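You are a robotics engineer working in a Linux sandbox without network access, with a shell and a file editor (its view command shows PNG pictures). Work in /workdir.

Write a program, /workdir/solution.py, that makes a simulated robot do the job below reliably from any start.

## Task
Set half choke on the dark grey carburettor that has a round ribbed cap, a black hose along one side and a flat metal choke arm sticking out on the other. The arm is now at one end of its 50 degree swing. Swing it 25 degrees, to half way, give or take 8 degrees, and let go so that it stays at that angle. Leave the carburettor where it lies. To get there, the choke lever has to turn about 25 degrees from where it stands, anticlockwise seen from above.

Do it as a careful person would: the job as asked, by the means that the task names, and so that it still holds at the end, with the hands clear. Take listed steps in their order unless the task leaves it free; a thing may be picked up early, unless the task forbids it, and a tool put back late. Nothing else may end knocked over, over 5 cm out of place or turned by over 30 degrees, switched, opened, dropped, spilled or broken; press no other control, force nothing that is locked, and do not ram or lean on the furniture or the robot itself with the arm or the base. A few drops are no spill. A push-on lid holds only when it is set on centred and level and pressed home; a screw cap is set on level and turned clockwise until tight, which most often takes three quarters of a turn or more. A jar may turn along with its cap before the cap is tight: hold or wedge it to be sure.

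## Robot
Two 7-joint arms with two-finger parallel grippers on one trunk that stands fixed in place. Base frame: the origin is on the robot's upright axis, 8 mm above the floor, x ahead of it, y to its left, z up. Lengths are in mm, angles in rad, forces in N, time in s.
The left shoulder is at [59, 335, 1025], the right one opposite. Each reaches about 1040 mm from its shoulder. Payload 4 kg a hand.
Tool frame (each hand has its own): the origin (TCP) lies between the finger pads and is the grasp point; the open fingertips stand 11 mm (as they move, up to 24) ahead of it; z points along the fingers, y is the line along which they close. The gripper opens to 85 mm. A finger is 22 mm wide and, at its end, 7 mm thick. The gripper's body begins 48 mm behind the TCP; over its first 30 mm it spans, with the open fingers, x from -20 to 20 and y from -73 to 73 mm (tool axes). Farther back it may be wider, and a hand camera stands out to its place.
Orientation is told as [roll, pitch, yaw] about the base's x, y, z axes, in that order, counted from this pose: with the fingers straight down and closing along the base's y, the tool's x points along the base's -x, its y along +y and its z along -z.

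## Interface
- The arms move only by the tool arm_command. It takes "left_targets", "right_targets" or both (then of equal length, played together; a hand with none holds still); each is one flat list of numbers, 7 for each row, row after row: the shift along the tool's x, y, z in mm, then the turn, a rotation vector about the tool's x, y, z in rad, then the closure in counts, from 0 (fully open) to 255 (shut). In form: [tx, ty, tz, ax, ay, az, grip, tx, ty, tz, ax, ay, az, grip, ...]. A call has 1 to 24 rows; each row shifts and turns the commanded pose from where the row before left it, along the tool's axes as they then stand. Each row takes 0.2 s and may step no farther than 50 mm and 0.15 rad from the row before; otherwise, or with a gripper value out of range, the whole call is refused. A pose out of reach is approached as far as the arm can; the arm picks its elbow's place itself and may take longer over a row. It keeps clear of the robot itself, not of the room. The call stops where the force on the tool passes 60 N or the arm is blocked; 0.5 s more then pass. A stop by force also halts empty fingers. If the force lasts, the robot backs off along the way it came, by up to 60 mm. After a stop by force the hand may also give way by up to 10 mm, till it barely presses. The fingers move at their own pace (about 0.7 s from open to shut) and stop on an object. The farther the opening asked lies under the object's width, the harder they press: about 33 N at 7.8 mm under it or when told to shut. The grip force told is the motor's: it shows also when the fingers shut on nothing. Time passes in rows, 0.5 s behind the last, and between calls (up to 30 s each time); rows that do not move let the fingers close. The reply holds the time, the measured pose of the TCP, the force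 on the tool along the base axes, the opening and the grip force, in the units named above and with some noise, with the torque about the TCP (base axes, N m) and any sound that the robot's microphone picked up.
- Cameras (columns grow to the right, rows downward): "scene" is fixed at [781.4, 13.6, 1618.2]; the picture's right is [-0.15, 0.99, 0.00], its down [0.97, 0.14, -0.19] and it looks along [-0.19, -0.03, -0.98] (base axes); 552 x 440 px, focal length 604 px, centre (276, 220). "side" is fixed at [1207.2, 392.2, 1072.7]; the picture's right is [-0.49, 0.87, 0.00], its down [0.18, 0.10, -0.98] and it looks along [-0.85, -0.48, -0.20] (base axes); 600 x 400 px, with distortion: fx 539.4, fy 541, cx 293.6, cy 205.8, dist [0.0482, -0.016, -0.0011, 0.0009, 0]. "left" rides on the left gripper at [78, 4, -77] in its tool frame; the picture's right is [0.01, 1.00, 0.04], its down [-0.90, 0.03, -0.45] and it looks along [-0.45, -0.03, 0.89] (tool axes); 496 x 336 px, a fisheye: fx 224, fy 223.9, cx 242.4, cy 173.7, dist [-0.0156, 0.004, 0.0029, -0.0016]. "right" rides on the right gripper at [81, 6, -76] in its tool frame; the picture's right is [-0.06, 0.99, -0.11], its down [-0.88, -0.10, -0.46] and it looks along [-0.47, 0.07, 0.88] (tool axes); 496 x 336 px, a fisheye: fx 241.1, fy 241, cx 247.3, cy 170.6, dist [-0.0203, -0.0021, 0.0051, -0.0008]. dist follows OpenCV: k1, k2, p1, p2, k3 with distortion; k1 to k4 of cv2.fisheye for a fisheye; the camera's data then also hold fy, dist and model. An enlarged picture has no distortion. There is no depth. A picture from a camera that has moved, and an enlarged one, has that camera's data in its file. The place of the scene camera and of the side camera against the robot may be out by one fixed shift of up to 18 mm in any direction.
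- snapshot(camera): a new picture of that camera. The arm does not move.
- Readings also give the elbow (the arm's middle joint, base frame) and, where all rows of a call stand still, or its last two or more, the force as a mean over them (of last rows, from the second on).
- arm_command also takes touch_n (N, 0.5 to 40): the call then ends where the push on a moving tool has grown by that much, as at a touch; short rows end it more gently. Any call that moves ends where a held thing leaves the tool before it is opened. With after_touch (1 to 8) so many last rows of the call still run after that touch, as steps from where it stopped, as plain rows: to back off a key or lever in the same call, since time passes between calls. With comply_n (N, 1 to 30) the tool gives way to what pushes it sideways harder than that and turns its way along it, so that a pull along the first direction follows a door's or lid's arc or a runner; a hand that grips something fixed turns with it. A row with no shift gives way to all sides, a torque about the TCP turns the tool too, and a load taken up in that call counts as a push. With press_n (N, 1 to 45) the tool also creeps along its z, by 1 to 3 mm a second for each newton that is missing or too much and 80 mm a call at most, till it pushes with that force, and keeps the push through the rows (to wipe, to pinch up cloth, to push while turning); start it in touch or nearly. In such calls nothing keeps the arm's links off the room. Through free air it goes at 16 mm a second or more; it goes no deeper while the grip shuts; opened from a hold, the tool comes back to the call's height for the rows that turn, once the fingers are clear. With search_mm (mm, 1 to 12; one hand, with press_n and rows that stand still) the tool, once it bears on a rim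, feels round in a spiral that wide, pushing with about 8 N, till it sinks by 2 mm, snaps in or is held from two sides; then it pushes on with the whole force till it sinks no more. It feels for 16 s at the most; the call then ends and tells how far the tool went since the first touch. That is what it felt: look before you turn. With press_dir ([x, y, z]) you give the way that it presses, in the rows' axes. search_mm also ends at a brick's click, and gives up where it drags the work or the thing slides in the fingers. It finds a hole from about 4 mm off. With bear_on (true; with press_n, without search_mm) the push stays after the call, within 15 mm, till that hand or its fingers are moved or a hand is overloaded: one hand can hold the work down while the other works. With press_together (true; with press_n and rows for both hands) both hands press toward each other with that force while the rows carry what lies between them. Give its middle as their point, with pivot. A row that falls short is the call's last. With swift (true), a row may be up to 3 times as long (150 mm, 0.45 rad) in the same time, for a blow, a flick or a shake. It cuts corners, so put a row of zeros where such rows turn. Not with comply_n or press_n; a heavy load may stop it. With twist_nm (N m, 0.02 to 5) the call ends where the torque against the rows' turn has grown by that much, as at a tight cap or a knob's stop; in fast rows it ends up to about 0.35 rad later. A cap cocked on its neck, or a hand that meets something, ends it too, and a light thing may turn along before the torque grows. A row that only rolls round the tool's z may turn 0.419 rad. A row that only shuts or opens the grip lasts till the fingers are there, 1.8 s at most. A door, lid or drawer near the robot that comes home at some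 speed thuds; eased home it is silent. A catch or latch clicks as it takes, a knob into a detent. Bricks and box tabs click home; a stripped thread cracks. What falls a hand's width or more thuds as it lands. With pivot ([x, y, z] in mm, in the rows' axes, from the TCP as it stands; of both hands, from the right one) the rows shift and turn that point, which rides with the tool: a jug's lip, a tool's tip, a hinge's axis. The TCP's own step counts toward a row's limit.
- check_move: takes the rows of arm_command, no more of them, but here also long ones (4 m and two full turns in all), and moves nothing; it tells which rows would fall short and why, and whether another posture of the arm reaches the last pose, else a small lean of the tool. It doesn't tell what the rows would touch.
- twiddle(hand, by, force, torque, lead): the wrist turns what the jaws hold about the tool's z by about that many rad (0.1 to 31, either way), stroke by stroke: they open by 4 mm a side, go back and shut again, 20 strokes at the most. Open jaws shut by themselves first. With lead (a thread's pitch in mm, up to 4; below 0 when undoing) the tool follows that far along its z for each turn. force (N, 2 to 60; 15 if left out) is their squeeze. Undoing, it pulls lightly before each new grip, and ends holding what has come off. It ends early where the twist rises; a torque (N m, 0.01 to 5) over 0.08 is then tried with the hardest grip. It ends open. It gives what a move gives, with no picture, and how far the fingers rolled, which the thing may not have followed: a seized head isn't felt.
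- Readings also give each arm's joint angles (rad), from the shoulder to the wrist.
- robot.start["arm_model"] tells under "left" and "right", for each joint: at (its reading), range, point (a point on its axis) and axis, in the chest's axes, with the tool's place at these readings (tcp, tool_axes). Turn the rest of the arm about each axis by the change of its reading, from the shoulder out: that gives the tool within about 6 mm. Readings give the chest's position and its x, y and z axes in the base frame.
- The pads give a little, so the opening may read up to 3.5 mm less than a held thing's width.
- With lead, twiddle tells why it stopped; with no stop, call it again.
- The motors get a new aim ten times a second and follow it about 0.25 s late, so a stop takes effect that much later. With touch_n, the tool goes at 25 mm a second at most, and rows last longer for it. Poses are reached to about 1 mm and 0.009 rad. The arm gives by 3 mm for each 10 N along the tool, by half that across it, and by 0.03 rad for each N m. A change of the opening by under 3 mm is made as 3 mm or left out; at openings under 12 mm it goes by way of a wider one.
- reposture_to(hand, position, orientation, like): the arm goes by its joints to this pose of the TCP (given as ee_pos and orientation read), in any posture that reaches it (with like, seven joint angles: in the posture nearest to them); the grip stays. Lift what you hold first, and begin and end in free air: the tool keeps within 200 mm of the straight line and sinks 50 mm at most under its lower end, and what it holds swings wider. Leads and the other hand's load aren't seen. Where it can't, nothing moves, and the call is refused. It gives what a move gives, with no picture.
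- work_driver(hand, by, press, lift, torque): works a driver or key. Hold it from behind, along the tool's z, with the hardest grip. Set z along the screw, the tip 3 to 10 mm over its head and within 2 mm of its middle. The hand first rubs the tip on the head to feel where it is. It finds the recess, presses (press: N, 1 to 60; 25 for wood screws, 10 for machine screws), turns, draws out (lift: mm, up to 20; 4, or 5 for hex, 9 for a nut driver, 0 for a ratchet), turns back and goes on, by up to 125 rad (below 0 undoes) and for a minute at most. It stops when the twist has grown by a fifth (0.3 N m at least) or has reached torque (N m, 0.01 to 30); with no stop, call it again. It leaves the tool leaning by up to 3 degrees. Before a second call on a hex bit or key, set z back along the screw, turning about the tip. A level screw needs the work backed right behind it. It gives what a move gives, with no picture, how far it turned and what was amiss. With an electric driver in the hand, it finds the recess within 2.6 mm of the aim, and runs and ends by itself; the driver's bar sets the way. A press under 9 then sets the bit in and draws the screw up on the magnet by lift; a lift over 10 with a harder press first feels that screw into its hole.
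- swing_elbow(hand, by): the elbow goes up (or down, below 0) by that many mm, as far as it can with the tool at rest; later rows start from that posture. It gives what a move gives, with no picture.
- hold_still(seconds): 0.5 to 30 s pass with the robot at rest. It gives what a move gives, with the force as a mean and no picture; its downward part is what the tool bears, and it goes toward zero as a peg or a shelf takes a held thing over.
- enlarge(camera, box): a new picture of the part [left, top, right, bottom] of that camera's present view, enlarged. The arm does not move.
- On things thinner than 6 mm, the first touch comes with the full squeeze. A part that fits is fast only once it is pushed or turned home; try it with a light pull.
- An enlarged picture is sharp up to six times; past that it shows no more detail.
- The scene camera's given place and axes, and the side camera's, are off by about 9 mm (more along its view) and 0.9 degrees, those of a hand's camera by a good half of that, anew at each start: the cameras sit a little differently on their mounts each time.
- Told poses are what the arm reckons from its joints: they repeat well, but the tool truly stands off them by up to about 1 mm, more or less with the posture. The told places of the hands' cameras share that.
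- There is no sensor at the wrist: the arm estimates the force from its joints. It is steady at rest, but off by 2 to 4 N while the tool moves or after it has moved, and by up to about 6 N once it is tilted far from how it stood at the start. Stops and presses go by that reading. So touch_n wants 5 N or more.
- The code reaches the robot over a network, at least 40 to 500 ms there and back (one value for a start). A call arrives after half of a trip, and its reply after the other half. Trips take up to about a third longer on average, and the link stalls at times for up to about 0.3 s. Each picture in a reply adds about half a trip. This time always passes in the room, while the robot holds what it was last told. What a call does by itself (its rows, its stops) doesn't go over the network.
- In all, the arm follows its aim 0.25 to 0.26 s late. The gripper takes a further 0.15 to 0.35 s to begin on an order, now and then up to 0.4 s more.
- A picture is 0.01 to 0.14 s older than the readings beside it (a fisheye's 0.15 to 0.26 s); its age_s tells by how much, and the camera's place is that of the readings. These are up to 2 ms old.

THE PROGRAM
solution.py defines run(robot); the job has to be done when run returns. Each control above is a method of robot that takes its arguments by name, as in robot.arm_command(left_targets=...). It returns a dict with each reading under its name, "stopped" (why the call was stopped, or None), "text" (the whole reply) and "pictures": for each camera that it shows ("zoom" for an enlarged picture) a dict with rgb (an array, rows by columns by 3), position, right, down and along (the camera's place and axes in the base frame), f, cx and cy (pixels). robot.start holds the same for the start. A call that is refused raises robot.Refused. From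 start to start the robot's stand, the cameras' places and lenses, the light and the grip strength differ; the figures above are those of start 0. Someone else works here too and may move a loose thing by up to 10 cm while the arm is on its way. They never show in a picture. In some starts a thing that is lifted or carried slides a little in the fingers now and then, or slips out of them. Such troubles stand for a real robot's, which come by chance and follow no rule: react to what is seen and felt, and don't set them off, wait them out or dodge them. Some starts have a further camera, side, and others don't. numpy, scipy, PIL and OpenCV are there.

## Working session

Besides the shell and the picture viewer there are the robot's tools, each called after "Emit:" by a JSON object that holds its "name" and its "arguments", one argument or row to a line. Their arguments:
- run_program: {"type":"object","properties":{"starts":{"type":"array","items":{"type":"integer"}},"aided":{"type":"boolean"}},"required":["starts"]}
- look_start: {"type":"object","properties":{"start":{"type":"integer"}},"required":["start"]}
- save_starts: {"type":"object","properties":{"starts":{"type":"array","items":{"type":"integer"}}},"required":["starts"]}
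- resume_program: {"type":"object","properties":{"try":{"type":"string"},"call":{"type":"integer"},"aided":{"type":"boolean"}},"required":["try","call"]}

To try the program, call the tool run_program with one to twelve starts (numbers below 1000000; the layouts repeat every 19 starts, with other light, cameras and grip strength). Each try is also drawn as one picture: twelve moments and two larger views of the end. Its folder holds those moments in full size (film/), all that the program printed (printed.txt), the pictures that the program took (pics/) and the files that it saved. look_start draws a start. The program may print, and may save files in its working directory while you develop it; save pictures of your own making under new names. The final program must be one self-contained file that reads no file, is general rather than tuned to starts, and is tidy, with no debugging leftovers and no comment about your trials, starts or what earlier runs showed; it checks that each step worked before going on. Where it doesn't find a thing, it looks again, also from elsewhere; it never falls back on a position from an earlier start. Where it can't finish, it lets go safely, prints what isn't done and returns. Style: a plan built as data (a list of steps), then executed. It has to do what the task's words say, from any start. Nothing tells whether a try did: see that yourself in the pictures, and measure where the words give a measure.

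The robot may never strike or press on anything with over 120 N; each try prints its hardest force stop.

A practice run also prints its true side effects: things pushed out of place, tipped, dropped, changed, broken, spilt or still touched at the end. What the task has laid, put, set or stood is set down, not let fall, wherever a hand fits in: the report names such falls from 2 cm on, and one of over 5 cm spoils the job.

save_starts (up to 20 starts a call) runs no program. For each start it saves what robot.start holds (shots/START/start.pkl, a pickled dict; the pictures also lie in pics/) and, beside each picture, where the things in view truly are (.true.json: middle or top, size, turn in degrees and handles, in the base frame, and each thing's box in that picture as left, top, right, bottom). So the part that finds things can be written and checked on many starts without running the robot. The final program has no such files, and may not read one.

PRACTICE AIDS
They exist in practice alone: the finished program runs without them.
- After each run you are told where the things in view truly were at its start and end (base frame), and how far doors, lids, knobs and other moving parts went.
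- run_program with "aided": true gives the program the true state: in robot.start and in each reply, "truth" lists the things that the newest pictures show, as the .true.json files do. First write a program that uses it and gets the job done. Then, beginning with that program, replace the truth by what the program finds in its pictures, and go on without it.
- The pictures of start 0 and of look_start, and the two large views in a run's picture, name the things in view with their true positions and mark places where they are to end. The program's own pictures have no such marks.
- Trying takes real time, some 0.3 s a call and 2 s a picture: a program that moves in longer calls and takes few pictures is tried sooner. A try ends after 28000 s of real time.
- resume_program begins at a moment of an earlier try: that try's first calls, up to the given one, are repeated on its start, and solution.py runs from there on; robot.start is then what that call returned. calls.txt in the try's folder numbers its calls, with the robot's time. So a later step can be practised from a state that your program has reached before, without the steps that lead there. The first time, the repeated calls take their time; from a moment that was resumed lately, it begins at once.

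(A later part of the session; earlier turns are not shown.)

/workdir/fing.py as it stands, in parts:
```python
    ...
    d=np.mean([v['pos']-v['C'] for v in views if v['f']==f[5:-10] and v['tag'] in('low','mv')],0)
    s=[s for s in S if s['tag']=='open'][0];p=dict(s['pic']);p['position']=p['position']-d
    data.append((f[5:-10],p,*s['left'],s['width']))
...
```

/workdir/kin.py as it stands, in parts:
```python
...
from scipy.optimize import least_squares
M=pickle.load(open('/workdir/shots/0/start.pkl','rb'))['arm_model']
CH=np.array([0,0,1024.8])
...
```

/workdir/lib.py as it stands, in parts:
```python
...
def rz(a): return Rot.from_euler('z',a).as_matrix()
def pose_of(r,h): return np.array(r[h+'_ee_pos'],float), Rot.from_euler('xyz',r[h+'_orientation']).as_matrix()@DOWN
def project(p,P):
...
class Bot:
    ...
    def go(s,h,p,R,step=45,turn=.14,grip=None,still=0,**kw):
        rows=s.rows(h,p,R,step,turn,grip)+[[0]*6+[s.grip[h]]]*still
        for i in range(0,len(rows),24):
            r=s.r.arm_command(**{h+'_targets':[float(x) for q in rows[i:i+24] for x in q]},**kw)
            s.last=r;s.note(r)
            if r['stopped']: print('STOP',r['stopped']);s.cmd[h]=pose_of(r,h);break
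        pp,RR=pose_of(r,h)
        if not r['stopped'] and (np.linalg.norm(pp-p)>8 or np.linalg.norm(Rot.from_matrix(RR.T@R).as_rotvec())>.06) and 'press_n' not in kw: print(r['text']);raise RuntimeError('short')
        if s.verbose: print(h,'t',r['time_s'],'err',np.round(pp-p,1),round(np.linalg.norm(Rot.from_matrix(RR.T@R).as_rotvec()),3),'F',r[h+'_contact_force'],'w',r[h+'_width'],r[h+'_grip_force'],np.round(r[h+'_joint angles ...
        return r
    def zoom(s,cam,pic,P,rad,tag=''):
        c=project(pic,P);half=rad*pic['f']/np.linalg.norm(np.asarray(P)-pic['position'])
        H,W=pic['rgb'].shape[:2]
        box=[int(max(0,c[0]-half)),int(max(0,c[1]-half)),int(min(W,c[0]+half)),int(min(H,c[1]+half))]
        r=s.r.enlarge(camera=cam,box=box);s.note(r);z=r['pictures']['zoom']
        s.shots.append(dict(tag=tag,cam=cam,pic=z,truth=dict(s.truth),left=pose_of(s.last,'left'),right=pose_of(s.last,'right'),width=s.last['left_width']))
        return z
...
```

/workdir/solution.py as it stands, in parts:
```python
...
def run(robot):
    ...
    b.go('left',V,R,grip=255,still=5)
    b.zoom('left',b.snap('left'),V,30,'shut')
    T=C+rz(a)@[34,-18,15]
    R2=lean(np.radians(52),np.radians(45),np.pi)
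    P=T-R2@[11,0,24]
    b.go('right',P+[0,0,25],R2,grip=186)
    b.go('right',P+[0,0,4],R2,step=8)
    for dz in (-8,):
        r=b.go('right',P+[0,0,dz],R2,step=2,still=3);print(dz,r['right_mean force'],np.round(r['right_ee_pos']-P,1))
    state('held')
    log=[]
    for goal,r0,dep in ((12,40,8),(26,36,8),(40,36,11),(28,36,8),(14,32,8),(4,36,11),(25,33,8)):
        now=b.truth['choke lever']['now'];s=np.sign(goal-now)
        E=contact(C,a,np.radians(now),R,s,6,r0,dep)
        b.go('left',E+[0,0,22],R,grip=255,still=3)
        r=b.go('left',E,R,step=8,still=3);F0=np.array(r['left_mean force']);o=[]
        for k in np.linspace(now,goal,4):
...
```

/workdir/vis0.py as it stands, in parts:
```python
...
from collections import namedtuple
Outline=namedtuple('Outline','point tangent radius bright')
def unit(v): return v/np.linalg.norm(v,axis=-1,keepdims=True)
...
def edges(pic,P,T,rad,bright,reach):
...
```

View /workdir/my/m.png

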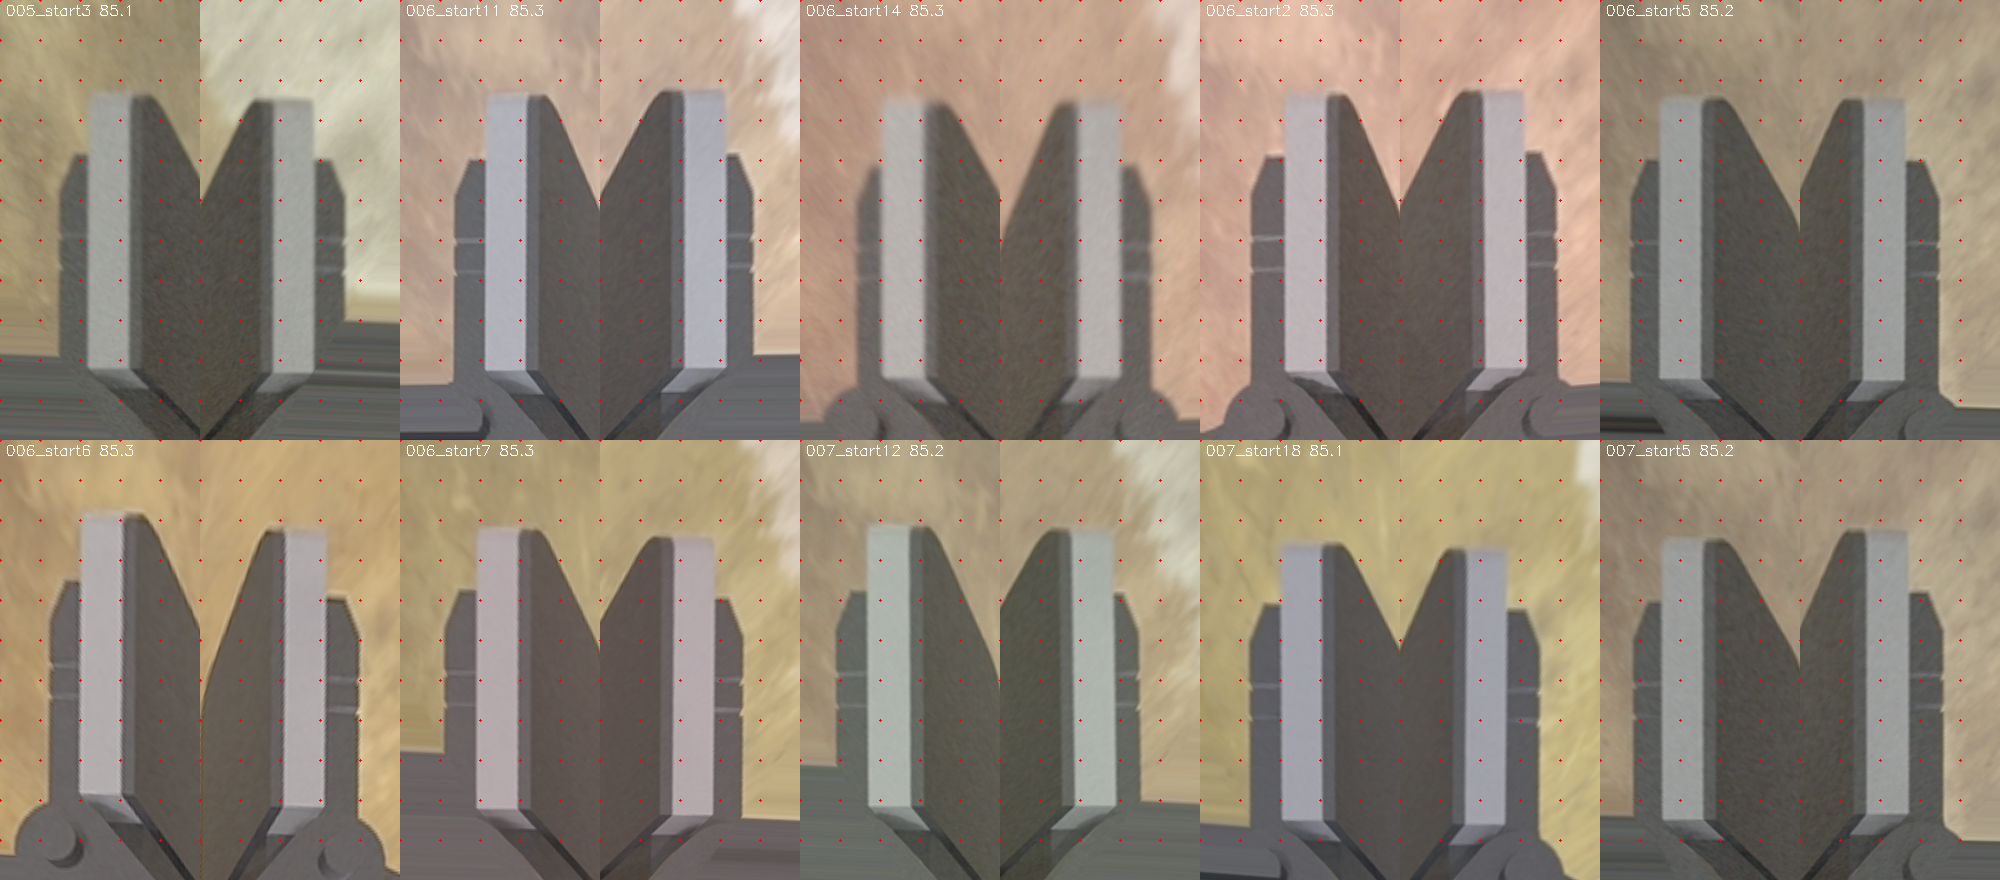

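```bash
cd /workdir; cat > final.py <<'E'
"""Set half choke on the carburettor.

One hand steadies the loose carburettor by resting its fingertips on the throat's rim. The
other swings the choke arm with its shut fingertips, stroke by stroke, and measures the arm's
angle against the body with its camera after each stroke. Lengths are in mm, angles in degrees.
"""
from collections import namedtuple
from itertools import product

import cv2
import numpy as np
from scipy.spatial.transform import Rotation

HALF_CHOKE = 25.0
FULL_SWING = 50.0
AIM_WITHIN = 2.5
ACCEPT_WITHIN = 5.5
ATTEMPTS = 4
STROKES = 6

Pose = namedtuple("Pose", "at axes")
Outline = namedtuple("Outline", "point tangent radius bright")


class Setback(Exception):
    """A step did not have the effect that it should have."""


# ---------------------------------------------------------------- geometry

UP = np.array([0.0, 0.0, 1.0])
FINGERS_DOWN = np.diag([-1.0, 1.0, -1.0])


def unit(vectors):
    return vectors / np.linalg.norm(vectors, axis=-1, keepdims=True)


def turn(degrees, axis=UP):
    return Rotation.from_rotvec(np.multiply.outer(np.radians(degrees), axis)).as_matrix()


def bearing(vector):
    return np.degrees(np.arctan2(vector[1], vector[0]))


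def place(pose, points):
    return np.asarray(points) @ pose.axes.T + pose.at


def shifted(pose, by):
    return Pose(pose.at + by, pose.axes)


def apart(one, other):
    """The distance and the angle between two poses."""
    angle = Rotation.from_matrix(one.axes.T @ other.axes).magnitude()
    return np.linalg.norm(one.at - other.at), np.degrees(angle)


def lattice(*spans):
    """All combinations of steps about zero; each span is (limit, step)."""
    return np.array(list(product(*(np.arange(-far, far + step / 2, step) for far, step in spans))))


def level(z, corners):
    return [(x, y, z) for x, y in corners]


def circle(centre, radius, sides):
    return centre + turn(np.linspace(0, 360, sides + 1)) @ [radius, 0, 0]


def trace(paths, spacing):
    """Sample paths into an outline.

    A path is (corners, radius, bright). With radius 0 it is an edge that runs anticlockwise round
    its face, otherwise the axis of a tube. bright is 1 where the inside is lighter than what lies
    round it, -1 where it is darker and 0 where it may be either.
    """
    rows = []
    for corners, radius, bright in paths:
        corners = np.array(corners, float)
        for way in (corners, corners[::-1]) if radius else (corners,):
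            for start, end in zip(way[:-1], way[1:]):
                count = max(1, round(np.linalg.norm(end - start) / spacing))
                rows += [[*(start + part * (end - start)), *unit(end - start), radius, bright]
                         for part in (np.arange(count) + 0.5) / count]
    rows = np.array(rows)
    return Outline(rows[:, :3], rows[:, 3:6], rows[:, 6], rows[:, 7])


# ---------------------------------------------------------------- shapes

# The carburettor's own frame: origin on the choke arm's pivot, x from the cap to the bowl, z up.
THROAT = np.array([34.1, -18.0, 15.0])
RIM_INNER, RIM_OUTER = 13.0, 15.7
MIDDLE = np.array([20.0, -7.0, 0.0])
BODY_PARTS = {
    "rim, outside": (circle(THROAT, RIM_OUTER, 24), 0, 1),
    "rim, inside": (circle(THROAT, RIM_INNER, 24), 0, -1),
    "upper plate": (level(3.8, [(-6.1, -25.4), (0.1, -31.9), (16.2, -36.6), (20.1, -31.9),
                                (14.0, -27.2), (0.9, -24.7), (-2.0, -15.9), (-1.9, -9.9),
                                (-7.5, -7.0)]), 0, 1),
    "lower plate": (level(0.9, [(-9.6, -7.9), (-4.6, 13.7), (-9.8, 8.9), (-15.8, -11.8),
                                (-12.8, -25.8), (-6.8, -33.9), (-4.0, -32.0), (-5.6, -27.9)]), 0, 1),
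    "pivot screw": (circle((0, 0, 4.8), 2.2, 10), 0, 0),
    "plate screw": (circle((-6.8, -11.9, 4.8), 3.6, 12), 0, 0),
    "hose": ([(8.2, -44.4, -18.3), (11.8, -47.7, -11.8), (18.1, -49.7, -4.8), (28.3, -51.2, 0.5),
              (40.7, -51.9, 3.1), (58.0, -50.9, 5.4), (78.9, -50.8, 6.3)], 3.1, -1),
    "cap": ([(-35.0, -16.2, -24.1), (-22.0, -16.2, -24.1)], 18.4, 0),
    "brass stub": ([(22.1, 26.2, -32.7), (24.8, 18.2, -30.3)], 3.0, 0),
    "bowl": (level(-7.1, [(73.7, -43.3), (76.8, -39.3), (77.1, 8.3), (75.6, 12.5),
                          (71.8, 15.6)]), 0, 0),
    "bowl flange": (level(-4.4, [(65.4, 19.6), (48.5, 19.7)]), 0, 0),
    "lug": (level(-0.8, [(43.4, 0.7), (48.0, 1.0), (48.1, 15.6), (43.8, 16.0)]), 0, -1),
}
BODY = trace(BODY_PARTS.values(), 1.5)
FLANK = trace([([(-14, 20, -12), (2, 21, -10), (10, 20, -4), (20, 8, 0), (30, 19, -6),
                 (48, 19, -1)], 0, 0)], 3)

# The choke arm at the start of its swing.
ARM = trace([(level(2.8, [(2.4, -2.0), (8.1, 10.5), (13.5, 39.9), (10.7, 41.8), (-0.8, 11.5),
                          (-1.9, 3.0)]), 0, 0)], 0.8)
ARM_WAY = unit(np.array([12.1, 40.8, 0.0]))
STROKE_RADIUS = 35.0
STROKE_DEPTH = 7.0

# The gripper in its tool frame: the light strips and the front edges of the open pads, the shut
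# fingers as boxes (middle, half size), and the whole hand as balls (middle, radius).
PADS = trace([
    ([(11, 43.9, 7), (11, 43.9, -26.4), (11, 49.2, -26.4), (11, 49.2, -1)], 0, 1),
    ([(11, -49.2, -1), (11, -49.2, -26.4), (11, -43.9, -26.4), (11, -43.9, 7)], 0, 1),
    ([(11, 49.2, 8), (11, 42.5, 8)], 0, 0),
    ([(11, -42.5, 8), (11, -49.2, 8)], 0, 0),
    ([(6, 42.6, 11), (-6, 42.6, 11)], 0, -1),
    ([(-6, -42.6, 11), (6, -42.6, 11)], 0, -1),
], 1.8)
FINGER_BOXES = np.array([[(0, 0, 5), (10, 6.2, 18.3)], [(0, 0, 2), (7, 12, 15)]])
FINGER_HALF_WIDTH, FINGER_LENGTH = 11.0, 24.0
HAND_BALLS = np.array([
    (0, 14, 5, 16), (0, -14, 5, 16), (0, 25, -28, 20), (0, -25, -28, 20), (0, 50, -62, 20),
    (0, -50, -62, 20), (0, 0, -75, 38), (0, 0, -120, 46), (0, 0, -170, 50), (0, 0, -230, 50),
    (0, 0, -310, 70), (80, 0, -85, 28)], float)
WRIST = np.array([0.0, 0.0, -310.0])
OPEN, RIM_GRIP, SHUT = 0, 186, 255


# ---------------------------------------------------------------- vision

class Picture:
    """A picture with its camera's model."""

    def __init__(self, data):
        self.data = data
        self.at = np.array(data["position"], float)
        self.axes = np.array([data["right"], data["down"], data["along"]], float).T
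        self.size = np.array(data["rgb"].shape[1::-1])
        self.tone = np.log(data["rgb"].astype(np.float32) + 20)

    def project(self, points):
        data = self.data
        x, y, z = np.moveaxis((points - self.at) @ self.axes, -1, 0)
        if data.get("model") == "fisheye":
            radius = np.hypot(x, y) + 1e-9
            angle = np.arctan2(radius, z)
            gain = angle * np.polyval([*data["dist"][::-1], 1], angle ** 2) / radius
        else:
            gain = 1 / np.maximum(z, 1e-3)
            k1, k2 = data.get("dist", (0, 0))[:2]
            square = np.minimum((x * x + y * y) * gain ** 2, 2)
            gain = gain * (1 + k1 * square + k2 * square ** 2)
        return np.stack([data["cx"] + data["f"] * gain * x,
                         data["cy"] + data.get("fy", data["f"]) * gain * y], axis=-1)

    def pixels_per_mm(self, point):
        middle, *beside = self.project(point + np.array([(0, 0, 0), (1, 0, 0), (0, 1, 0)]))
        return np.sqrt(abs(np.linalg.det(beside - middle)))

    def shows(self, pixels):
        return ((pixels > 2) & (pixels < self.size - 3)).all(axis=-1)

    def blurred(self, pixels):
        return cv2.GaussianBlur(self.tone, (0, 0), float(np.clip(pixels, 0.6, 8)))


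def sample(image, pixels):
    return cv2.remap(image, pixels.astype(np.float32), None, cv2.INTER_LINEAR,
                     borderMode=cv2.BORDER_REPLICATE)


def match(picture, outline, at, axes, slack):
    """How well the picture's edges follow the outline (1 at best), for each of many poses."""
    at, axes = np.reshape(at, (-1, 1, 3)), np.reshape(axes, (-1, 3, 3)).transpose(0, 2, 1)
    points, tangents = outline.point @ axes + at, outline.tangent @ axes
    points = points + outline.radius[:, None] * unit(np.cross(tangents, picture.at - points))
    pixels = picture.project(points)
    along = unit(picture.project(points + 0.1 * tangents) - pixels + 1e-12)
    blur = max(0.6, slack * picture.pixels_per_mm(points.mean(axis=(0, 1))))
    down, right = (sample(slope, pixels) for slope in np.gradient(picture.blurred(blur), axis=(0, 1)))
    inward = right * along[..., 1:] - down * along[..., :1]
    lengthwise = right * along[..., :1] + down * along[..., 1:]
    across, astray = (inward ** 2).mean(axis=-1), (lengthwise ** 2).mean(axis=-1)
    whole = across + astray + (0.025 / np.hypot(1, blur)) ** 2
    agreement = np.where(outline.bright == 0, (across - astray) / whole,
                         outline.bright * inward.mean(axis=-1) * across / whole ** 1.5)
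    return (agreement * picture.shows(pixels)).mean(axis=1)


def edge_planes(picture, outline, pose, reach):
    """For each outline point, the plane through the camera and the nearest edge, and its weight."""
    points, tangents = place(pose, outline.point), outline.tangent @ pose.axes.T
    outward = unit(np.cross(tangents, picture.at - points))
    points = points + outline.radius[:, None] * outward
    scale, step = picture.pixels_per_mm(points.mean(axis=0)), reach / 12
    offsets = np.arange(-14, 15) * step
    line = points[:, None] + offsets[:, None] * outward[:, None]
    image = picture.blurred(reach * scale / 10)
    profile = np.mean([sample(image, picture.project(line + slide * tangents[:, None]))
                       for slide in (-0.5, 0, 0.5)], axis=0)
    slope = (profile[:, :-2] - profile[:, 2:]) / (2 * step * scale)
    bright = outline.bright[:, None]
    strength = np.where(bright == 0, np.sqrt((slope ** 2).mean(axis=2)),
                        np.maximum(bright * slope.mean(axis=2), 0))
    before, here, after, offsets = strength[:, :-2], strength[:, 1:-1], strength[:, 2:], offsets[2:-2]
    merit = here * (here >= before) * (here > after) * np.exp(-1.5 * (offsets / reach) ** 2)
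    crest = offsets + step * (after - before) / (2 * np.abs(2 * here - before - after) + 1e-9)
    found = points + np.take_along_axis(crest, merit.argmax(axis=1)[:, None], axis=1) * outward
    weight = merit.max(axis=1) ** 2 / (merit.max(axis=1) ** 2 + 0.02 ** 2)
    return unit(np.cross(tangents, picture.at - found)), weight * picture.shows(picture.project(points))


def fit(picture, outline, pose, axis=UP):
    """Shift the pose, and turn it about the axis, till the outline lies on the picture's edges."""
    pixel = 1 / picture.pixels_per_mm(pose.at)
    for reach in np.maximum((2.5, 1.8, 1.2, 0.8), 2 * pixel):
        normals, weight = edge_planes(picture, outline, pose, reach)
        for _ in range(6):
            spokes = outline.point @ pose.axes.T
            misses = ((spokes + pose.at - picture.at) * normals).sum(axis=1) + outline.radius
            slopes = np.column_stack([normals, np.radians(np.cross(spokes, normals) @ axis)])
            weighted = slopes.T * weight / (1 + (5 * misses / reach) ** 2)
            change = -np.linalg.solve(weighted @ slopes + 0.01 * np.eye(4), weighted @ misses)
            pose = Pose(pose.at + change[:3], turn(change[3], axis) @ pose.axes)
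    return match(picture, outline, *pose, slack=0.4)[0], pose


def best_fit(picture, outline, at, axes, axis=UP):
    """Fit the outline from the best of many poses. Gives the score and the pose."""
    scores = match(picture, outline, at, axes, slack=1.0)
    at, axes = np.broadcast_to(at, (len(scores), 3)), np.broadcast_to(axes, (len(scores), 3, 3))
    return fit(picture, outline, Pose(at[scores.argmax()], axes[scores.argmax()]), axis)


def rim_candidates(picture, centre, spread, count):
    """Places within centre +- spread where the picture shows a level light ring of the rim's size."""
    x, y = np.meshgrid(np.arange(-spread[0], spread[0]), np.arange(-spread[1], spread[1]))
    plane = centre + np.dstack([x, y, 0 * x])
    pixels = picture.project(plane)
    top_view = sample(picture.blurred(0.6 * picture.pixels_per_mm(centre)).mean(axis=2), pixels)
    slopes = np.array(np.gradient(top_view))
    slopes *= picture.shows(pixels) / np.sqrt((slopes ** 2).sum(axis=0) + 0.03 ** 2)
    spokes = np.mgrid[-36:37, -36:37]
    radius = np.hypot(*spokes) + 1e-9
    share = min(spread[2] / (picture.at[2] - centre[2]), 0.5)
    depths = np.exp(np.arange(np.log(1 - share), np.log(1 + share) + 0.02, 0.04))
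    responses = []
    for depth in depths:
        ring = np.exp(-(radius - RIM_INNER / depth) ** 2) - np.exp(-(radius - RIM_OUTER / depth) ** 2)
        kernels = spokes / radius * ring / np.abs(ring).sum()
        responses.append(sum(cv2.filter2D(s, -1, k) for s, k in zip(slopes, kernels)))
    response, depth = np.max(responses, axis=0), depths[np.argmax(responses, axis=0)]
    peaks = response == cv2.dilate(response, np.ones((15, 15)))
    places = picture.at + (plane[peaks] - picture.at) * depth[peaks, None]
    return places[np.argsort(-response[peaks])[:count]]


def search(picture, centre, spread, count):
    """Scores and poses of what may be the carburettor, at any turn, the best first."""
    tries = lattice((180, 2), (0.06, 0.03))
    axes = turn(tries[:, 0])
    finds = [best_fit(picture, BODY, rim + tries[:, 1:] * (rim - picture.at) - axes @ THROAT, axes)
             for rim in rim_candidates(picture, centre, spread, count)]
    return sorted(finds, key=lambda find: -find[0])


def track(picture, body):
    """The score and the pose of the carburettor close to where it was."""
    tries = lattice((6, 1.5), (6, 1.5), (14, 2))
    axes = turn(tries[:, 2]) @ body.axes
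    return best_fit(picture, BODY, place(body, THROAT) + tries * (1, 1, 0) - axes @ THROAT, axes)


def choke_angle(picture, body):
    """How far the choke arm stands from the start of its swing."""
    angles = np.arange(-6, FULL_SWING + 6, 0.2)
    scores = match(picture, ARM, body.at, body.axes @ turn(angles), slack=0.4)
    angle = angles[scores.argmax()]
    if scores.max() < max(0.3, 1.25 * scores[abs(angles - angle) > 4].max()):
        raise Setback("the choke arm can't be made out")
    return angle


def mount_error(picture, tool):
    """The score, and the tool's frame as its own camera shows it within the frame as told."""
    sight = unit(picture.at - tool.at)
    sideways = tool.axes[:, 1]
    tries = lattice((24, 3), (15, 1.5), (15, 1.5)) @ [sight, sideways, np.cross(sight, sideways)]
    score, seen = best_fit(picture, PADS, tool.at + tries, tool.axes, sight)
    return score, Pose(tool.axes.T @ (seen.at - tool.at), tool.axes.T @ seen.axes)


# ---------------------------------------------------------------- the robot

SIDE = {"left": 1, "right": -1}
OTHER = {"left": "right", "right": "left"}


class Rig:
    """The robot's moves in the base frame, and its pictures with the mounts' errors taken out."""

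    def __init__(self, robot):
        self.robot = robot
        self.reading = robot.start
        self.aim = {hand: self.pose(hand) for hand in SIDE}
        self.grip = dict.fromkeys(SIDE, OPEN)
        self.mount = {}
        chest = np.array(robot.start["chest position"])
        self.shoulder = {hand: chest + robot.start["arm_model"][hand]["point"][1] for hand in SIDE}

    def pose(self, hand):
        axes = Rotation.from_euler("xyz", self.reading[hand + "_orientation"]).as_matrix()
        return Pose(np.array(self.reading[hand + "_ee_pos"], float), axes @ FINGERS_DOWN)

    def upward_force(self, hand):
        return self.reading.get(hand + "_mean force", self.reading[hand + "_contact_force"])[2]

    def stretch(self, hand, poses):
        """The wrist's greatest distance from the shoulder at these poses."""
        return max(np.linalg.norm(place(pose, WRIST) - self.shoulder[hand]) for pose in poses)

    def move(self, hand, *poses, step=30, grip=None, within=6, **options):
        """Go through the poses on straight lines, settle, and check that the hand got there."""
        settling = 2 if grip in (None, self.grip[hand]) else 6
        self.grip[hand] = self.grip[hand] if grip is None else grip
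        rows = []
        for goal in poses:
            at, axes = self.aim[hand]
            twist = Rotation.from_matrix(axes.T @ goal.axes).as_rotvec()
            count = int(max(np.linalg.norm(goal.at - at) / step, np.linalg.norm(twist) / 0.08)) + 1
            for _ in range(count):
                rows.append([*axes.T @ (goal.at - at) / count, *twist / count, self.grip[hand]])
                axes = axes @ Rotation.from_rotvec(twist / count).as_matrix()
            self.aim[hand] = goal
        rows += [[0] * 6 + [self.grip[hand]]] * settling
        for part in np.array_split(np.array(rows, float), (len(rows) + 23) // 24):
            self.reading = self.robot.arm_command(**{hand + "_targets": part.ravel().tolist()}, **options)
            if self.reading["stopped"] or "out of reach" in self.reading["text"]:
                break
        self.confirm(hand, within)

    def reposture(self, hand, goal, like):
        orientation = Rotation.from_matrix(goal.axes @ FINGERS_DOWN).as_euler("xyz")
        where = dict(hand=hand, position=goal.at.tolist(), orientation=orientation.tolist())
        try:
            self.reading = self.robot.reposture_to(like=like, **where)
        except self.robot.Refused:
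            self.reading = self.robot.reposture_to(**where)
        self.aim[hand] = goal
        self.confirm(hand, 6)

    def confirm(self, hand, within):
        distance, angle = apart(self.pose(hand), self.aim[hand])
        if self.reading["stopped"] or distance > within or angle > 4:
            self.aim[hand] = self.pose(hand)
            raise Setback(self.reading["stopped"] or f"the {hand} hand fell {distance:.0f} mm short")

    def look(self, camera):
        self.reading = self.robot.snapshot(camera=camera)
        return self.corrected(camera, self.reading["pictures"][camera])

    def zoom(self, camera, picture, centre, radius):
        """An enlarged picture of a level disc that the picture shows."""
        pixels = picture.project(circle(centre, radius, 12))
        low = np.clip(pixels.min(axis=0), 0, picture.size - 24)
        high = np.clip(pixels.max(axis=0), low + 24, picture.size)
        reply = self.robot.enlarge(camera=camera, box=[int(side) for side in (*low, *high)])
        return self.corrected(camera, reply["pictures"]["zoom"])

    def corrected(self, camera, data):
        picture = Picture(data)
        if camera in self.mount:
            tool, error = self.pose(camera), self.mount[camera]
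            undo = tool.axes @ error.axes.T @ tool.axes.T
            picture.at = tool.at + undo @ (picture.at - place(tool, error.at))
            picture.axes = undo @ picture.axes
        return picture


# ---------------------------------------------------------------- where the hands go

EASY_STRETCH, FULL_STRETCH = 685.0, 722.0
REACHABLE = (np.array([780.0, 0.0, 830.0]), (300, 460, 120))
LOOKOUTS = [(690, 150, 1010), (680, -120, 1010), (760, 0, 1010), (720, 330, 1010)]
READY_JOINTS = {True: [-0.1, 0.4, -0.3, 1.8, -0.3, 0.4, 0.7],
                False: [-0.1, 0.4, -0.3, 1.8, -0.4, 0.5, -2.2]}


def attitude(heading, lean, camera_up=True):
    """Tool axes with the fingers leaning from the vertical toward a heading, closing level."""
    return turn(heading) @ turn(-lean, (0, 1, 0)) @ turn(180 * camera_up) @ FINGERS_DOWN


def ready_pose(hand, camera_up):
    heading = -SIDE[hand] * (35 if camera_up else 45)
    return Pose(np.array([575.0, SIDE[hand] * 210.0, 995.0]), attitude(heading, 35, camera_up))


def lookout_pose(rig, hand, at):
    """A pose at this place with the camera on top, leaning no more than the reach asks."""
    heading = bearing(at - rig.shoulder[hand]) - SIDE[hand] * 15
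    for back, lean in product(range(0, 200, 20), range(40, 61, 5)):
        pose = Pose(at - turn(heading) @ (back, 0, 0), attitude(heading, lean))
        if rig.stretch(hand, [pose]) < EASY_STRETCH + 15:
            return pose
    raise Setback("the place to look from is out of reach")


def stroke_pose(body, axes, angle, sense, gap=0.0):
    """The pose at which the shut fingers stand gap behind the arm at this angle."""
    arm = Pose(body.at, body.axes @ turn(angle))
    way = arm.axes @ ARM_WAY
    onward = sense * np.cross(UP, way)
    lowest_edge = axes @ (-FINGER_HALF_WIDTH, 0, FINGER_LENGTH)
    at = body.at + STROKE_RADIUS * way - STROKE_DEPTH * UP - lowest_edge
    points, drift = (place(arm, ARM.point) - at) @ axes, -onward @ axes + 1e-9
    touches = []
    for middle, half in FINGER_BOXES:
        passes = np.sort([(middle - half - points) / drift, (middle + half - points) / drift], axis=0)
        enters, leaves = passes[0].max(axis=1), passes[1].min(axis=1)
        touches += list(enters[enters < leaves])
    return Pose(at + (min(touches) - gap) * onward, axes)


def reading_pose(body, axes):
    """The pose from which the camera sees the choke arm beyond the shut fingertips."""
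    tip = place(body, turn(HALF_CHOKE) @ ARM_WAY * 42)
    return Pose(tip + 38 * UP - 38 * unit(axes[:, 2] * (1, 1, 0)), axes)


def holding_pose(body, axes):
    """The pose at which the two fingertips' lower edges lie across the throat's rim."""
    return Pose(place(body, THROAT) - axes @ (FINGER_HALF_WIDTH, 0, FINGER_LENGTH), axes)


def room_to_body(body, pose):
    points = (place(body, np.vstack([BODY.point, FLANK.point])) - pose.at) @ pose.axes
    fingers = [np.linalg.norm(np.maximum(abs(points - middle) - half, 0), axis=1).min()
               for middle, half in FINGER_BOXES]
    hand = np.linalg.norm(points[:, None] - HAND_BALLS[2:, :3], axis=2) - HAND_BALLS[2:, 3]
    return min(*fingers, hand.min())


def room_between(one, other):
    middles, radii = HAND_BALLS[:, :3], HAND_BALLS[:, 3]
    distances = np.linalg.norm(place(one, middles)[:, None] - place(other, middles), axis=2)
    return (distances - radii[:, None] - radii).min()


def choose_attitudes(rig, worker, body):
    """Tool axes for the working and the holding hand: in reach, clear of the body and each other."""
    def strain(hand, poses, lean):
        stretch = rig.stretch(hand, poses)
        if stretch > FULL_STRETCH:
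            return np.inf
        return (max(stretch - EASY_STRETCH, 0) / 12) ** 2 + ((lean - 40) / 12) ** 2

    holder, working, holding = OTHER[worker], [], []
    for inward, lean in product(range(-10, 71, 5), range(35, 61, 5)):
        heading = bearing(body.at - rig.shoulder[worker]) - SIDE[worker] * inward
        axes = attitude(heading, lean)
        poses = [stroke_pose(body, axes, 0, 1, gap=5), stroke_pose(body, axes, HALF_CHOKE + 5, 1)]
        room = min(room_to_body(body, pose) for pose in poses)
        poses += [shifted(pose, 25 * UP) for pose in poses] + [reading_pose(body, axes)]
        cost = strain(worker, poses, lean) + ((inward - 15) / 20) ** 2 + max(6 - room, 0) ** 2
        if np.isfinite(cost) and room > 2:
            working.append((cost, poses))
        heading = bearing(body.at - rig.shoulder[holder]) - SIDE[holder] * inward
        pose = holding_pose(body, attitude(heading, lean, camera_up=False))
        poses = [pose, shifted(pose, 25 * UP)]
        cost = strain(holder, poses, lean) + ((inward - 30) / 20) ** 2
        if np.isfinite(cost) and inward >= 10:
            holding.append((cost, poses))
    pairs = []
    for (work_cost, work), (hold_cost, hold) in product(working, holding):
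        room = min(room_between(pose, hold[0]) for pose in work[1:])
        if room > 8:
            cost = work_cost + hold_cost + (max(30 - room, 0) / 5) ** 2
            pairs.append((cost, work[0].axes, hold[0].axes))
    if not pairs:
        raise Setback("the two hands can't reach the carburettor together")
    return min(pairs, key=lambda pair: pair[0])[1:]


# ---------------------------------------------------------------- the job

class Job:
    """What is known of the carburettor, and the steps of the plan."""

    def __init__(self, robot):
        self.rig = Rig(robot)
        self.worker = self.holder = None
        self.work_axes = self.hold_axes = None
        self.body = self.angle = None
        self.engaged = []
        self.press = 11.0

    def locate(self, camera, centre, spread):
        """Look for the carburettor within centre +- spread. Gives its enlarged picture, or None."""
        picture = self.rig.look(camera)
        for score, pose in search(picture, centre, spread, 8)[:3]:
            if score > 0.2:
                zoom = self.rig.zoom(camera, picture, place(pose, MIDDLE), 70)
                score, pose = search(zoom, place(pose, THROAT), (30, 30, spread[2]), 1)[0]
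                if score > 0.45:
                    self.body = pose
                    return zoom
        return None

    def take_roles(self, worker):
        """Bring the arms into their working postures and calibrate the worker's camera on its pads."""
        rig = self.rig
        if worker != self.worker:
            self.withdraw()
            for hand in (worker, OTHER[worker]):
                rig.reposture(hand, ready_pose(hand, hand == worker), READY_JOINTS[hand == worker])
            self.worker, self.holder = worker, OTHER[worker]
        for offset in ((0, 0, 0), (70, 0, 0), (40, SIDE[worker] * 80, 30)):
            if worker not in rig.mount:
                rig.move(worker, shifted(ready_pose(worker, True), offset), grip=OPEN)
                picture, tool = rig.look(worker), rig.pose(worker)
                score, error = mount_error(rig.zoom(worker, picture, place(tool, (11, 0, -9)), 68), tool)
                if score > 0.6:
                    rig.mount[worker] = error
        if worker not in rig.mount:
            raise Setback("the hand camera does not show its own fingers")

    def reach_in(self, hand, *poses, **options):
        if hand not in self.engaged:
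            self.engaged.append(hand)
        self.rig.move(hand, *poses, **options)

    def look_from_above(self, height, spread):
        """Stand the open working hand over the carburettor and locate it, following it if it moved."""
        for _ in range(3):
            before = self.body
            over = place(before, (0, 8, height))
            self.reach_in(self.worker, lookout_pose(self.rig, self.worker, over), grip=OPEN)
            zoom = self.locate(self.worker, place(before, THROAT), spread)
            if zoom is None:
                raise Setback("the hand camera does not show the carburettor where it was")
            if np.linalg.norm((self.body.at - before.at)[:2]) < 0.25 * height:
                return zoom
        raise Setback("the carburettor does not lie still")

    def read_choke(self):
        """Measure the body's pose and the arm's angle from beside the holding hand."""
        rig, before = self.rig, self.body
        zoom = rig.zoom(self.worker, rig.look(self.worker), place(before, (15, 3, 0)), 62)
        score, body = track(zoom, before)
        if score < 0.28 or abs(body.at[2] - before.at[2]) > 4:
            raise Setback("the carburettor is no longer seen where it was")
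        self.body, self.angle = body, choke_angle(zoom, body)

    def bear_down(self):
        """Aim the holding hand below the rim, so that the arm's give makes a light steady push."""
        rig, hand = self.rig, self.holder
        rim_height = holding_pose(self.body, self.hold_axes).at[2]
        drop = rig.aim[hand].at[2] - rim_height + self.press
        force = rig.upward_force(hand)
        rig.move(hand, shifted(rig.aim[hand], -drop * UP), step=2, within=self.press + 6)
        if abs(rig.pose(hand).at[2] - rim_height) > 4 or rig.upward_force(hand) < force + 3:
            raise Setback("the holding fingers did not come to rest on the rim")

    def stroke(self, goal, sense):
        """Dip the shut fingers behind the arm, sweep them round its pivot, and lift them out."""
        rig, hand = self.rig, self.worker

        def behind(angle, gap=0.0):
            return stroke_pose(self.body, self.work_axes, angle, sense, gap)

        entry, leave = behind(self.angle, gap=5), behind(goal, gap=7)
        arc = np.linspace(self.angle, goal, int(abs(goal - self.angle) / 2) + 2)
        rig.move(hand, shifted(entry, 25 * UP), step=20, grip=SHUT)
        rig.move(hand, entry, step=5, within=3, touch_n=8)
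        self.angle = None
        rig.move(hand, *map(behind, arc), step=2, within=10)
        rig.move(hand, leave, step=3)
        rig.move(hand, shifted(leave, 25 * UP), reading_pose(self.body, self.work_axes), step=12)

    def find_carburettor(self):
        if self.locate("scene", *REACHABLE):
            return
        self.take_roles(self.worker or "left")
        for x, y, z in LOOKOUTS:
            at = np.array([x, SIDE[self.worker] * y, z], float)
            self.reach_in(self.worker, lookout_pose(self.rig, self.worker, at), grip=OPEN)
            if self.locate(self.worker, *REACHABLE):
                return
        raise Setback("no camera shows the carburettor")

    def ready_hands(self):
        arm_way = self.body.axes @ turn(HALF_CHOKE / 2) @ ARM_WAY
        self.take_roles("left" if arm_way[1] > 0 else "right")

    def inspect(self):
        self.look_from_above(135, (170, 170, 70))
        zoom = self.look_from_above(58, (150, 150, 15))
        self.angle = choke_angle(zoom, self.body)

    def steady_body(self):
        rig = self.rig
        self.work_axes, self.hold_axes = choose_attitudes(rig, self.worker, self.body)
        on_rim = holding_pose(self.body, self.hold_axes)
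        rig.move(self.worker, reading_pose(self.body, self.work_axes), grip=SHUT)
        way_in = shifted(on_rim, 25 * UP - 50 * self.hold_axes[:, 2])
        self.reach_in(self.holder, way_in, shifted(on_rim, 20 * UP), grip=RIM_GRIP)
        rig.move(self.holder, shifted(on_rim, 8 * UP), step=5, touch_n=8)
        self.read_choke()
        if apart(on_rim, holding_pose(self.body, self.hold_axes))[0] > 3:
            raise Setback("the carburettor has moved")
        self.bear_down()

    def swing_choke(self):
        lag = {1: 0.0, -1: 0.0}
        self.read_choke()
        for _ in range(STROKES):
            angle, body = self.angle, self.body
            missing = HALF_CHOKE - angle
            if abs(missing) <= AIM_WITHIN:
                return
            sense = 1 if missing > 0 else -1
            reserve = 9 if abs(missing) > 18 and not lag[sense] else 0
            goal = HALF_CHOKE + sense * (lag[sense] - reserve)
            self.stroke(goal, sense)
            self.read_choke()
            lag[sense] = float(np.clip(sense * (goal - self.angle), -AIM_WITHIN, 14))
            if apart(body, self.body)[1] > 3 and self.press < 25:
                self.press += 9
                self.bear_down()
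        if abs(self.angle - HALF_CHOKE) > ACCEPT_WITHIN:
            raise Setback("the choke arm does not follow the fingers")

    def let_go(self):
        rig, hand = self.rig, self.holder
        rig.move(hand, shifted(rig.aim[hand], (self.press + 15) * UP), step=3)
        self.retire(hand)

    def check_choke(self):
        zoom = self.look_from_above(58, (150, 150, 15))
        self.angle = choke_angle(zoom, self.body)
        if abs(self.angle - HALF_CHOKE) > ACCEPT_WITHIN:
            raise Setback("the choke arm did not stay at half way")

    def retire(self, hand):
        """Lift a hand clear of the carburettor and take it back to its ready pose."""
        rig = self.rig
        ready = ready_pose(hand, hand == self.worker)
        if self.body is not None and rig.aim[hand].at[2] < self.body.at[2] + 55:
            rise = self.body.at[2] + 55 - rig.aim[hand].at[2]
            rig.move(hand, shifted(rig.aim[hand], rise * UP), step=6, within=20)
        rig.move(hand, shifted(rig.aim[hand], -50 * rig.aim[hand].axes[:, 2]), ready, within=30)
        self.engaged.remove(hand)

    def withdraw(self):
        for hand in self.engaged * 2:
            try:
                if hand in self.engaged:
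                    self.retire(hand)
            except (Setback, self.rig.robot.Refused) as trouble:
                print(f"Withdrawing the {hand} hand: {trouble}")


PLAN = [
    ("find the carburettor", Job.find_carburettor),
    ("ready the hands", Job.ready_hands),
    ("inspect the carburettor from close by", Job.inspect),
    ("steady its body", Job.steady_body),
    ("swing the choke arm to half way", Job.swing_choke),
    ("let go", Job.let_go),
    ("check that the choke arm stays", Job.check_choke),
]


def run(robot):
    job = Job(robot)
    for _ in range(ATTEMPTS):
        try:
            for name, step in PLAN:
                step(job)
        except (Setback, robot.Refused) as trouble:
            print(f"Could not {name}: {trouble}")
        else:
            print(f"Half choke is set: the arm stands at {job.angle:.1f} degrees.")
            return
        finally:
            job.withdraw()
    seen = "its angle is not known" if job.angle is None else f"last seen at {job.angle:.1f} degrees"
    print(f"Not done: the choke arm is not confirmed at half way ({seen}).")
E
cat > tv.py <<'E'
import final as F, numpy as np, pickle, json, glob, time, sys
for s in sorted(int(x.split('/')[1]) for x in glob.glob('shots/*')):
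    d=pickle.load(open(f'shots/{s}/start.pkl','rb'));T={}
    for f in glob.glob(f'shots/{s}/pics/*.true.json'): T.update({t['name']:t for t in json.load(open(f))['things']})
    t=time.time();r=F.search(F.Picture(d['pictures']['scene']),*F.REACHABLE,8)
    if 'choke lever' not in T: print(s,'no truth',r[0]);continue
    C=T['choke lever']['pivot'];yaw=T['ribbed carburettor cap']['yaw']+90
    print(s,np.round([a for a,_ in r[:2]],2),(r[0][1].at-C).round(),round(F.bearing(r[0][1].axes[:,0])-yaw,1),round(time.time()-t,1),end=' | ' if s%2==0 else '\n')
E
python3 tv.py
```

```text
0 [0.79 0.22] [-4. -9. 22.] -0.1 1.2 | 1 [0.5  0.19] [  1. -11.   7.] 0.4 1.3
2 [0.8  0.34] [-24.  -2.   3.] -0.9 1.3 | 3 [0.8 0.2] [-3. -2. -7.] -1.0 1.3
4 [0.77 0.2 ] [-28.  -6. -11.] -1.1 1.3 | 5 [0.68 0.21] [-7. 15.  9.] 0.3 1.3
6 [0.73 0.22] [ 9.  5. -8.] 0.1 1.2 | 7 [0.8  0.22] [ -2. -13.   2.] 0.9 1.2
8 [0.76 0.18] [-21.  -5. -13.] -0.5 1.2 | 9 [0.76 0.35] [-13.  -9.   4.] 1.0 1.3
10 [0.83 0.3 ] [-14.  11.  12.] -0.2 1.1 | 11 [0.78 0.25] [ 5. 14. 19.] -0.6 1.2
12 [0.76 0.23] [-4. -9. 17.] 0.6 1.1 | 13 [0.78 0.21] [ 17.  12. -16.] 0.7 1.1
14 [0.83 0.22] [  5. -17.   1.] 0.7 1.2 | 15 [0.81 0.19] [  7.  15. -13.] 0.1 1.2
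16 [0.71 0.19] [-12.  16. -19.] -0.2 1.2 | 17 [0.79 0.23] [-6.  8.  5.] -0.7 1.2
18 [0.66 0.19] [-2.  1. -3.] -0.0 1.1 | 19 [0.7  0.18] [-5.  7.  5.] 0.7 1.2
```

```bash
cd /workdir; cat > tv2.py <<'E'
import final as F, numpy as np, pickle, glob, time
for f in sorted(glob.glob('runs/00[67]_start*/shots.pkl')):
    S=pickle.load(open(f,'rb'));o=[f[5:-10]]
    s=[s for s in S if s['tag']=='open'][0];t=time.time();sc,err=F.mount_error(F.Picture(s['pic']),F.Pose(*s['left']));o+=['pads %.2f %.1fs'%(sc,time.time()-t)]
    for s in S:
        if s['tag'] not in('scene','high','low','end','g12','g36','held'): continue
        rig=F.Rig.__new__(F.Rig);rig.mount={'left':err};rig.pose=lambda h:F.Pose(*s['left'])
        p=rig.corrected(s['cam'],s['pic']);L=s['truth']['choke lever'];B=F.Pose(np.array(L['pivot']),F.turn(s['truth']['ribbed carburettor cap']['yaw']+90))
        if s['tag'] in('scene','high','low','end'): sc,b=F.search(p,F.place(B,F.THROAT)+[3,2,4],(30,30,120 if s['tag']=='scene' else 15),1)[0]
        else: sc,b=F.track(p,B)
        an=np.arange(-6,56,.2);q=F.match(p,F.ARM,b.at,b.axes@F.turn(an),.4);a=an[q.argmax()]
        o+=['\n  ' if s['tag']=='held' else '',s['tag'],'%.2f'%sc,(b.at-B.at).round(1) if s['tag'] in('scene','low','held') else '','%.1f (%.2f/%.2f)'%(a-L['now'],q.max(),q[abs(an-a)>4].max())]
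    print(*o)
E
python3 tv2.py
```

```text
006_start11 pads 0.97 0.2s  scene 0.87 [ 5.  14.4 19.9] -0.2 (0.87/0.30)  high 0.86  -0.2 (0.92/0.29)  low 0.88 [-0.   0.6 -1.5] -0.2 (0.88/0.35) 
   held 0.40 [ 0.1  0.6 -1.4] -1.0 (0.35/0.18)  g12 0.40  0.4 (0.86/0.25)  g36 0.38  0.0 (0.79/0.26)  end 0.87  0.2 (0.78/0.24)
006_start14 pads 0.95 0.2s  scene 0.87 [  4.9 -17.   -0.4] 0.4 (0.83/0.26)  high 0.86  -0.2 (0.89/0.26)  low 0.87 [ 0.4 -0.2 -2.1] 0.0 (0.84/0.27) 
   held 0.39 [-0.1  0.2 -1.7] -0.2 (0.47/0.14)  g12 0.39  -0.2 (0.81/0.22)  g36 0.39  0.5 (0.72/0.20)  end 0.87  0.5 (0.74/0.32)
006_start2 pads 0.97 0.2s  scene 0.87 [-24.1  -2.6  -1.8] 0.4 (0.83/0.25)  high 0.88  0.0 (0.93/0.32)  low 0.89 [-0.1  0.7 -1.7] 0.0 (0.93/0.32) 
   held 0.43 [-0.1  0.9 -1.9] -0.6 (0.53/0.23)  g12 0.42  -0.1 (0.91/0.27)  g36 0.43  0.4 (0.82/0.25)  end 0.88  0.4 (0.77/0.25)
006_start5 pads 0.96 0.2s  scene 0.74 [-7.  15.6  2.6] 0.4 (0.84/0.25)  high 0.88  -0.2 (0.89/0.29)  low 0.88 [-1.4 -1.5 -2.7] -0.4 (0.82/0.31) 
   held 0.42 [-1.4 -1.5 -2.5] 0.2 (0.53/0.19)  g12 0.43  0.0 (0.80/0.29)  g36 0.42  0.1 (0.74/0.27)  end 0.88  0.5 (0.70/0.30)
006_start6 pads 0.97 0.2s  scene 0.79 [ 9.5  6.9 -4.3] 0.6 (0.85/0.22)  high 0.89  0.2 (0.93/0.29)  low 0.90 [-0.2  1.5 -1.2] -0.4 (0.91/0.32) 
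   held 0.44 [-0.3  1.5 -0.9] -0.4 (0.51/0.19)  g12 0.45  0.3 (0.88/0.27)  g36 0.44  0.5 (0.82/0.25)  end 0.90  0.5 (0.85/0.24)
006_start7 pads 0.97 0.2s  scene 0.87 [ -1.1 -13.   -2.2] -0.4 (0.87/0.28)  high 0.86  -0.2 (0.90/0.29)  low 0.87 [-0.5 -0.  -0.9] -0.2 (0.88/0.24) 
   held 0.47 [-0.5  0.1 -0.4] 0.2 (0.46/0.20)  g12 0.46  -0.1 (0.86/0.22)  g36 0.45  0.4 (0.75/0.16)  end 0.85  0.4 (0.73/0.20)
007_start12 pads 0.96 0.2s  scene 0.86 [-3.7 -8.7 14.2] 0.0 (0.92/0.30)  high 0.85  0.0 (0.91/0.28)  low 0.87 [-1.5 -0.3 -1.6] 0.0 (0.91/0.36)
007_start18 pads 0.97 0.3s  scene 0.73 [-1.   0.5 -4.8] 0.6 (0.82/0.30)  high 0.88  -0.2 (0.89/0.29)  low 0.89 [ 0.2 -1.  -0.3] 0.0 (0.86/0.30) 
   held 0.43 [ 0.2 -0.7  0.3] 0.0 (0.53/0.24)  end 0.83  22.7 (0.30/0.25)
007_start5 pads 0.96 0.2s  scene 0.74 [-7.  15.6  2.6] 0.4 (0.84/0.25)  high 0.88  0.0 (0.89/0.29)  low 0.88 [-1.6 -1.3 -2.7] -0.4 (0.82/0.32) 
   held 0.43 [-1.8 -0.9 -1.9] -0.2 (0.53/0.20)  end 0.81  9.3 (0.22/0.18)
```

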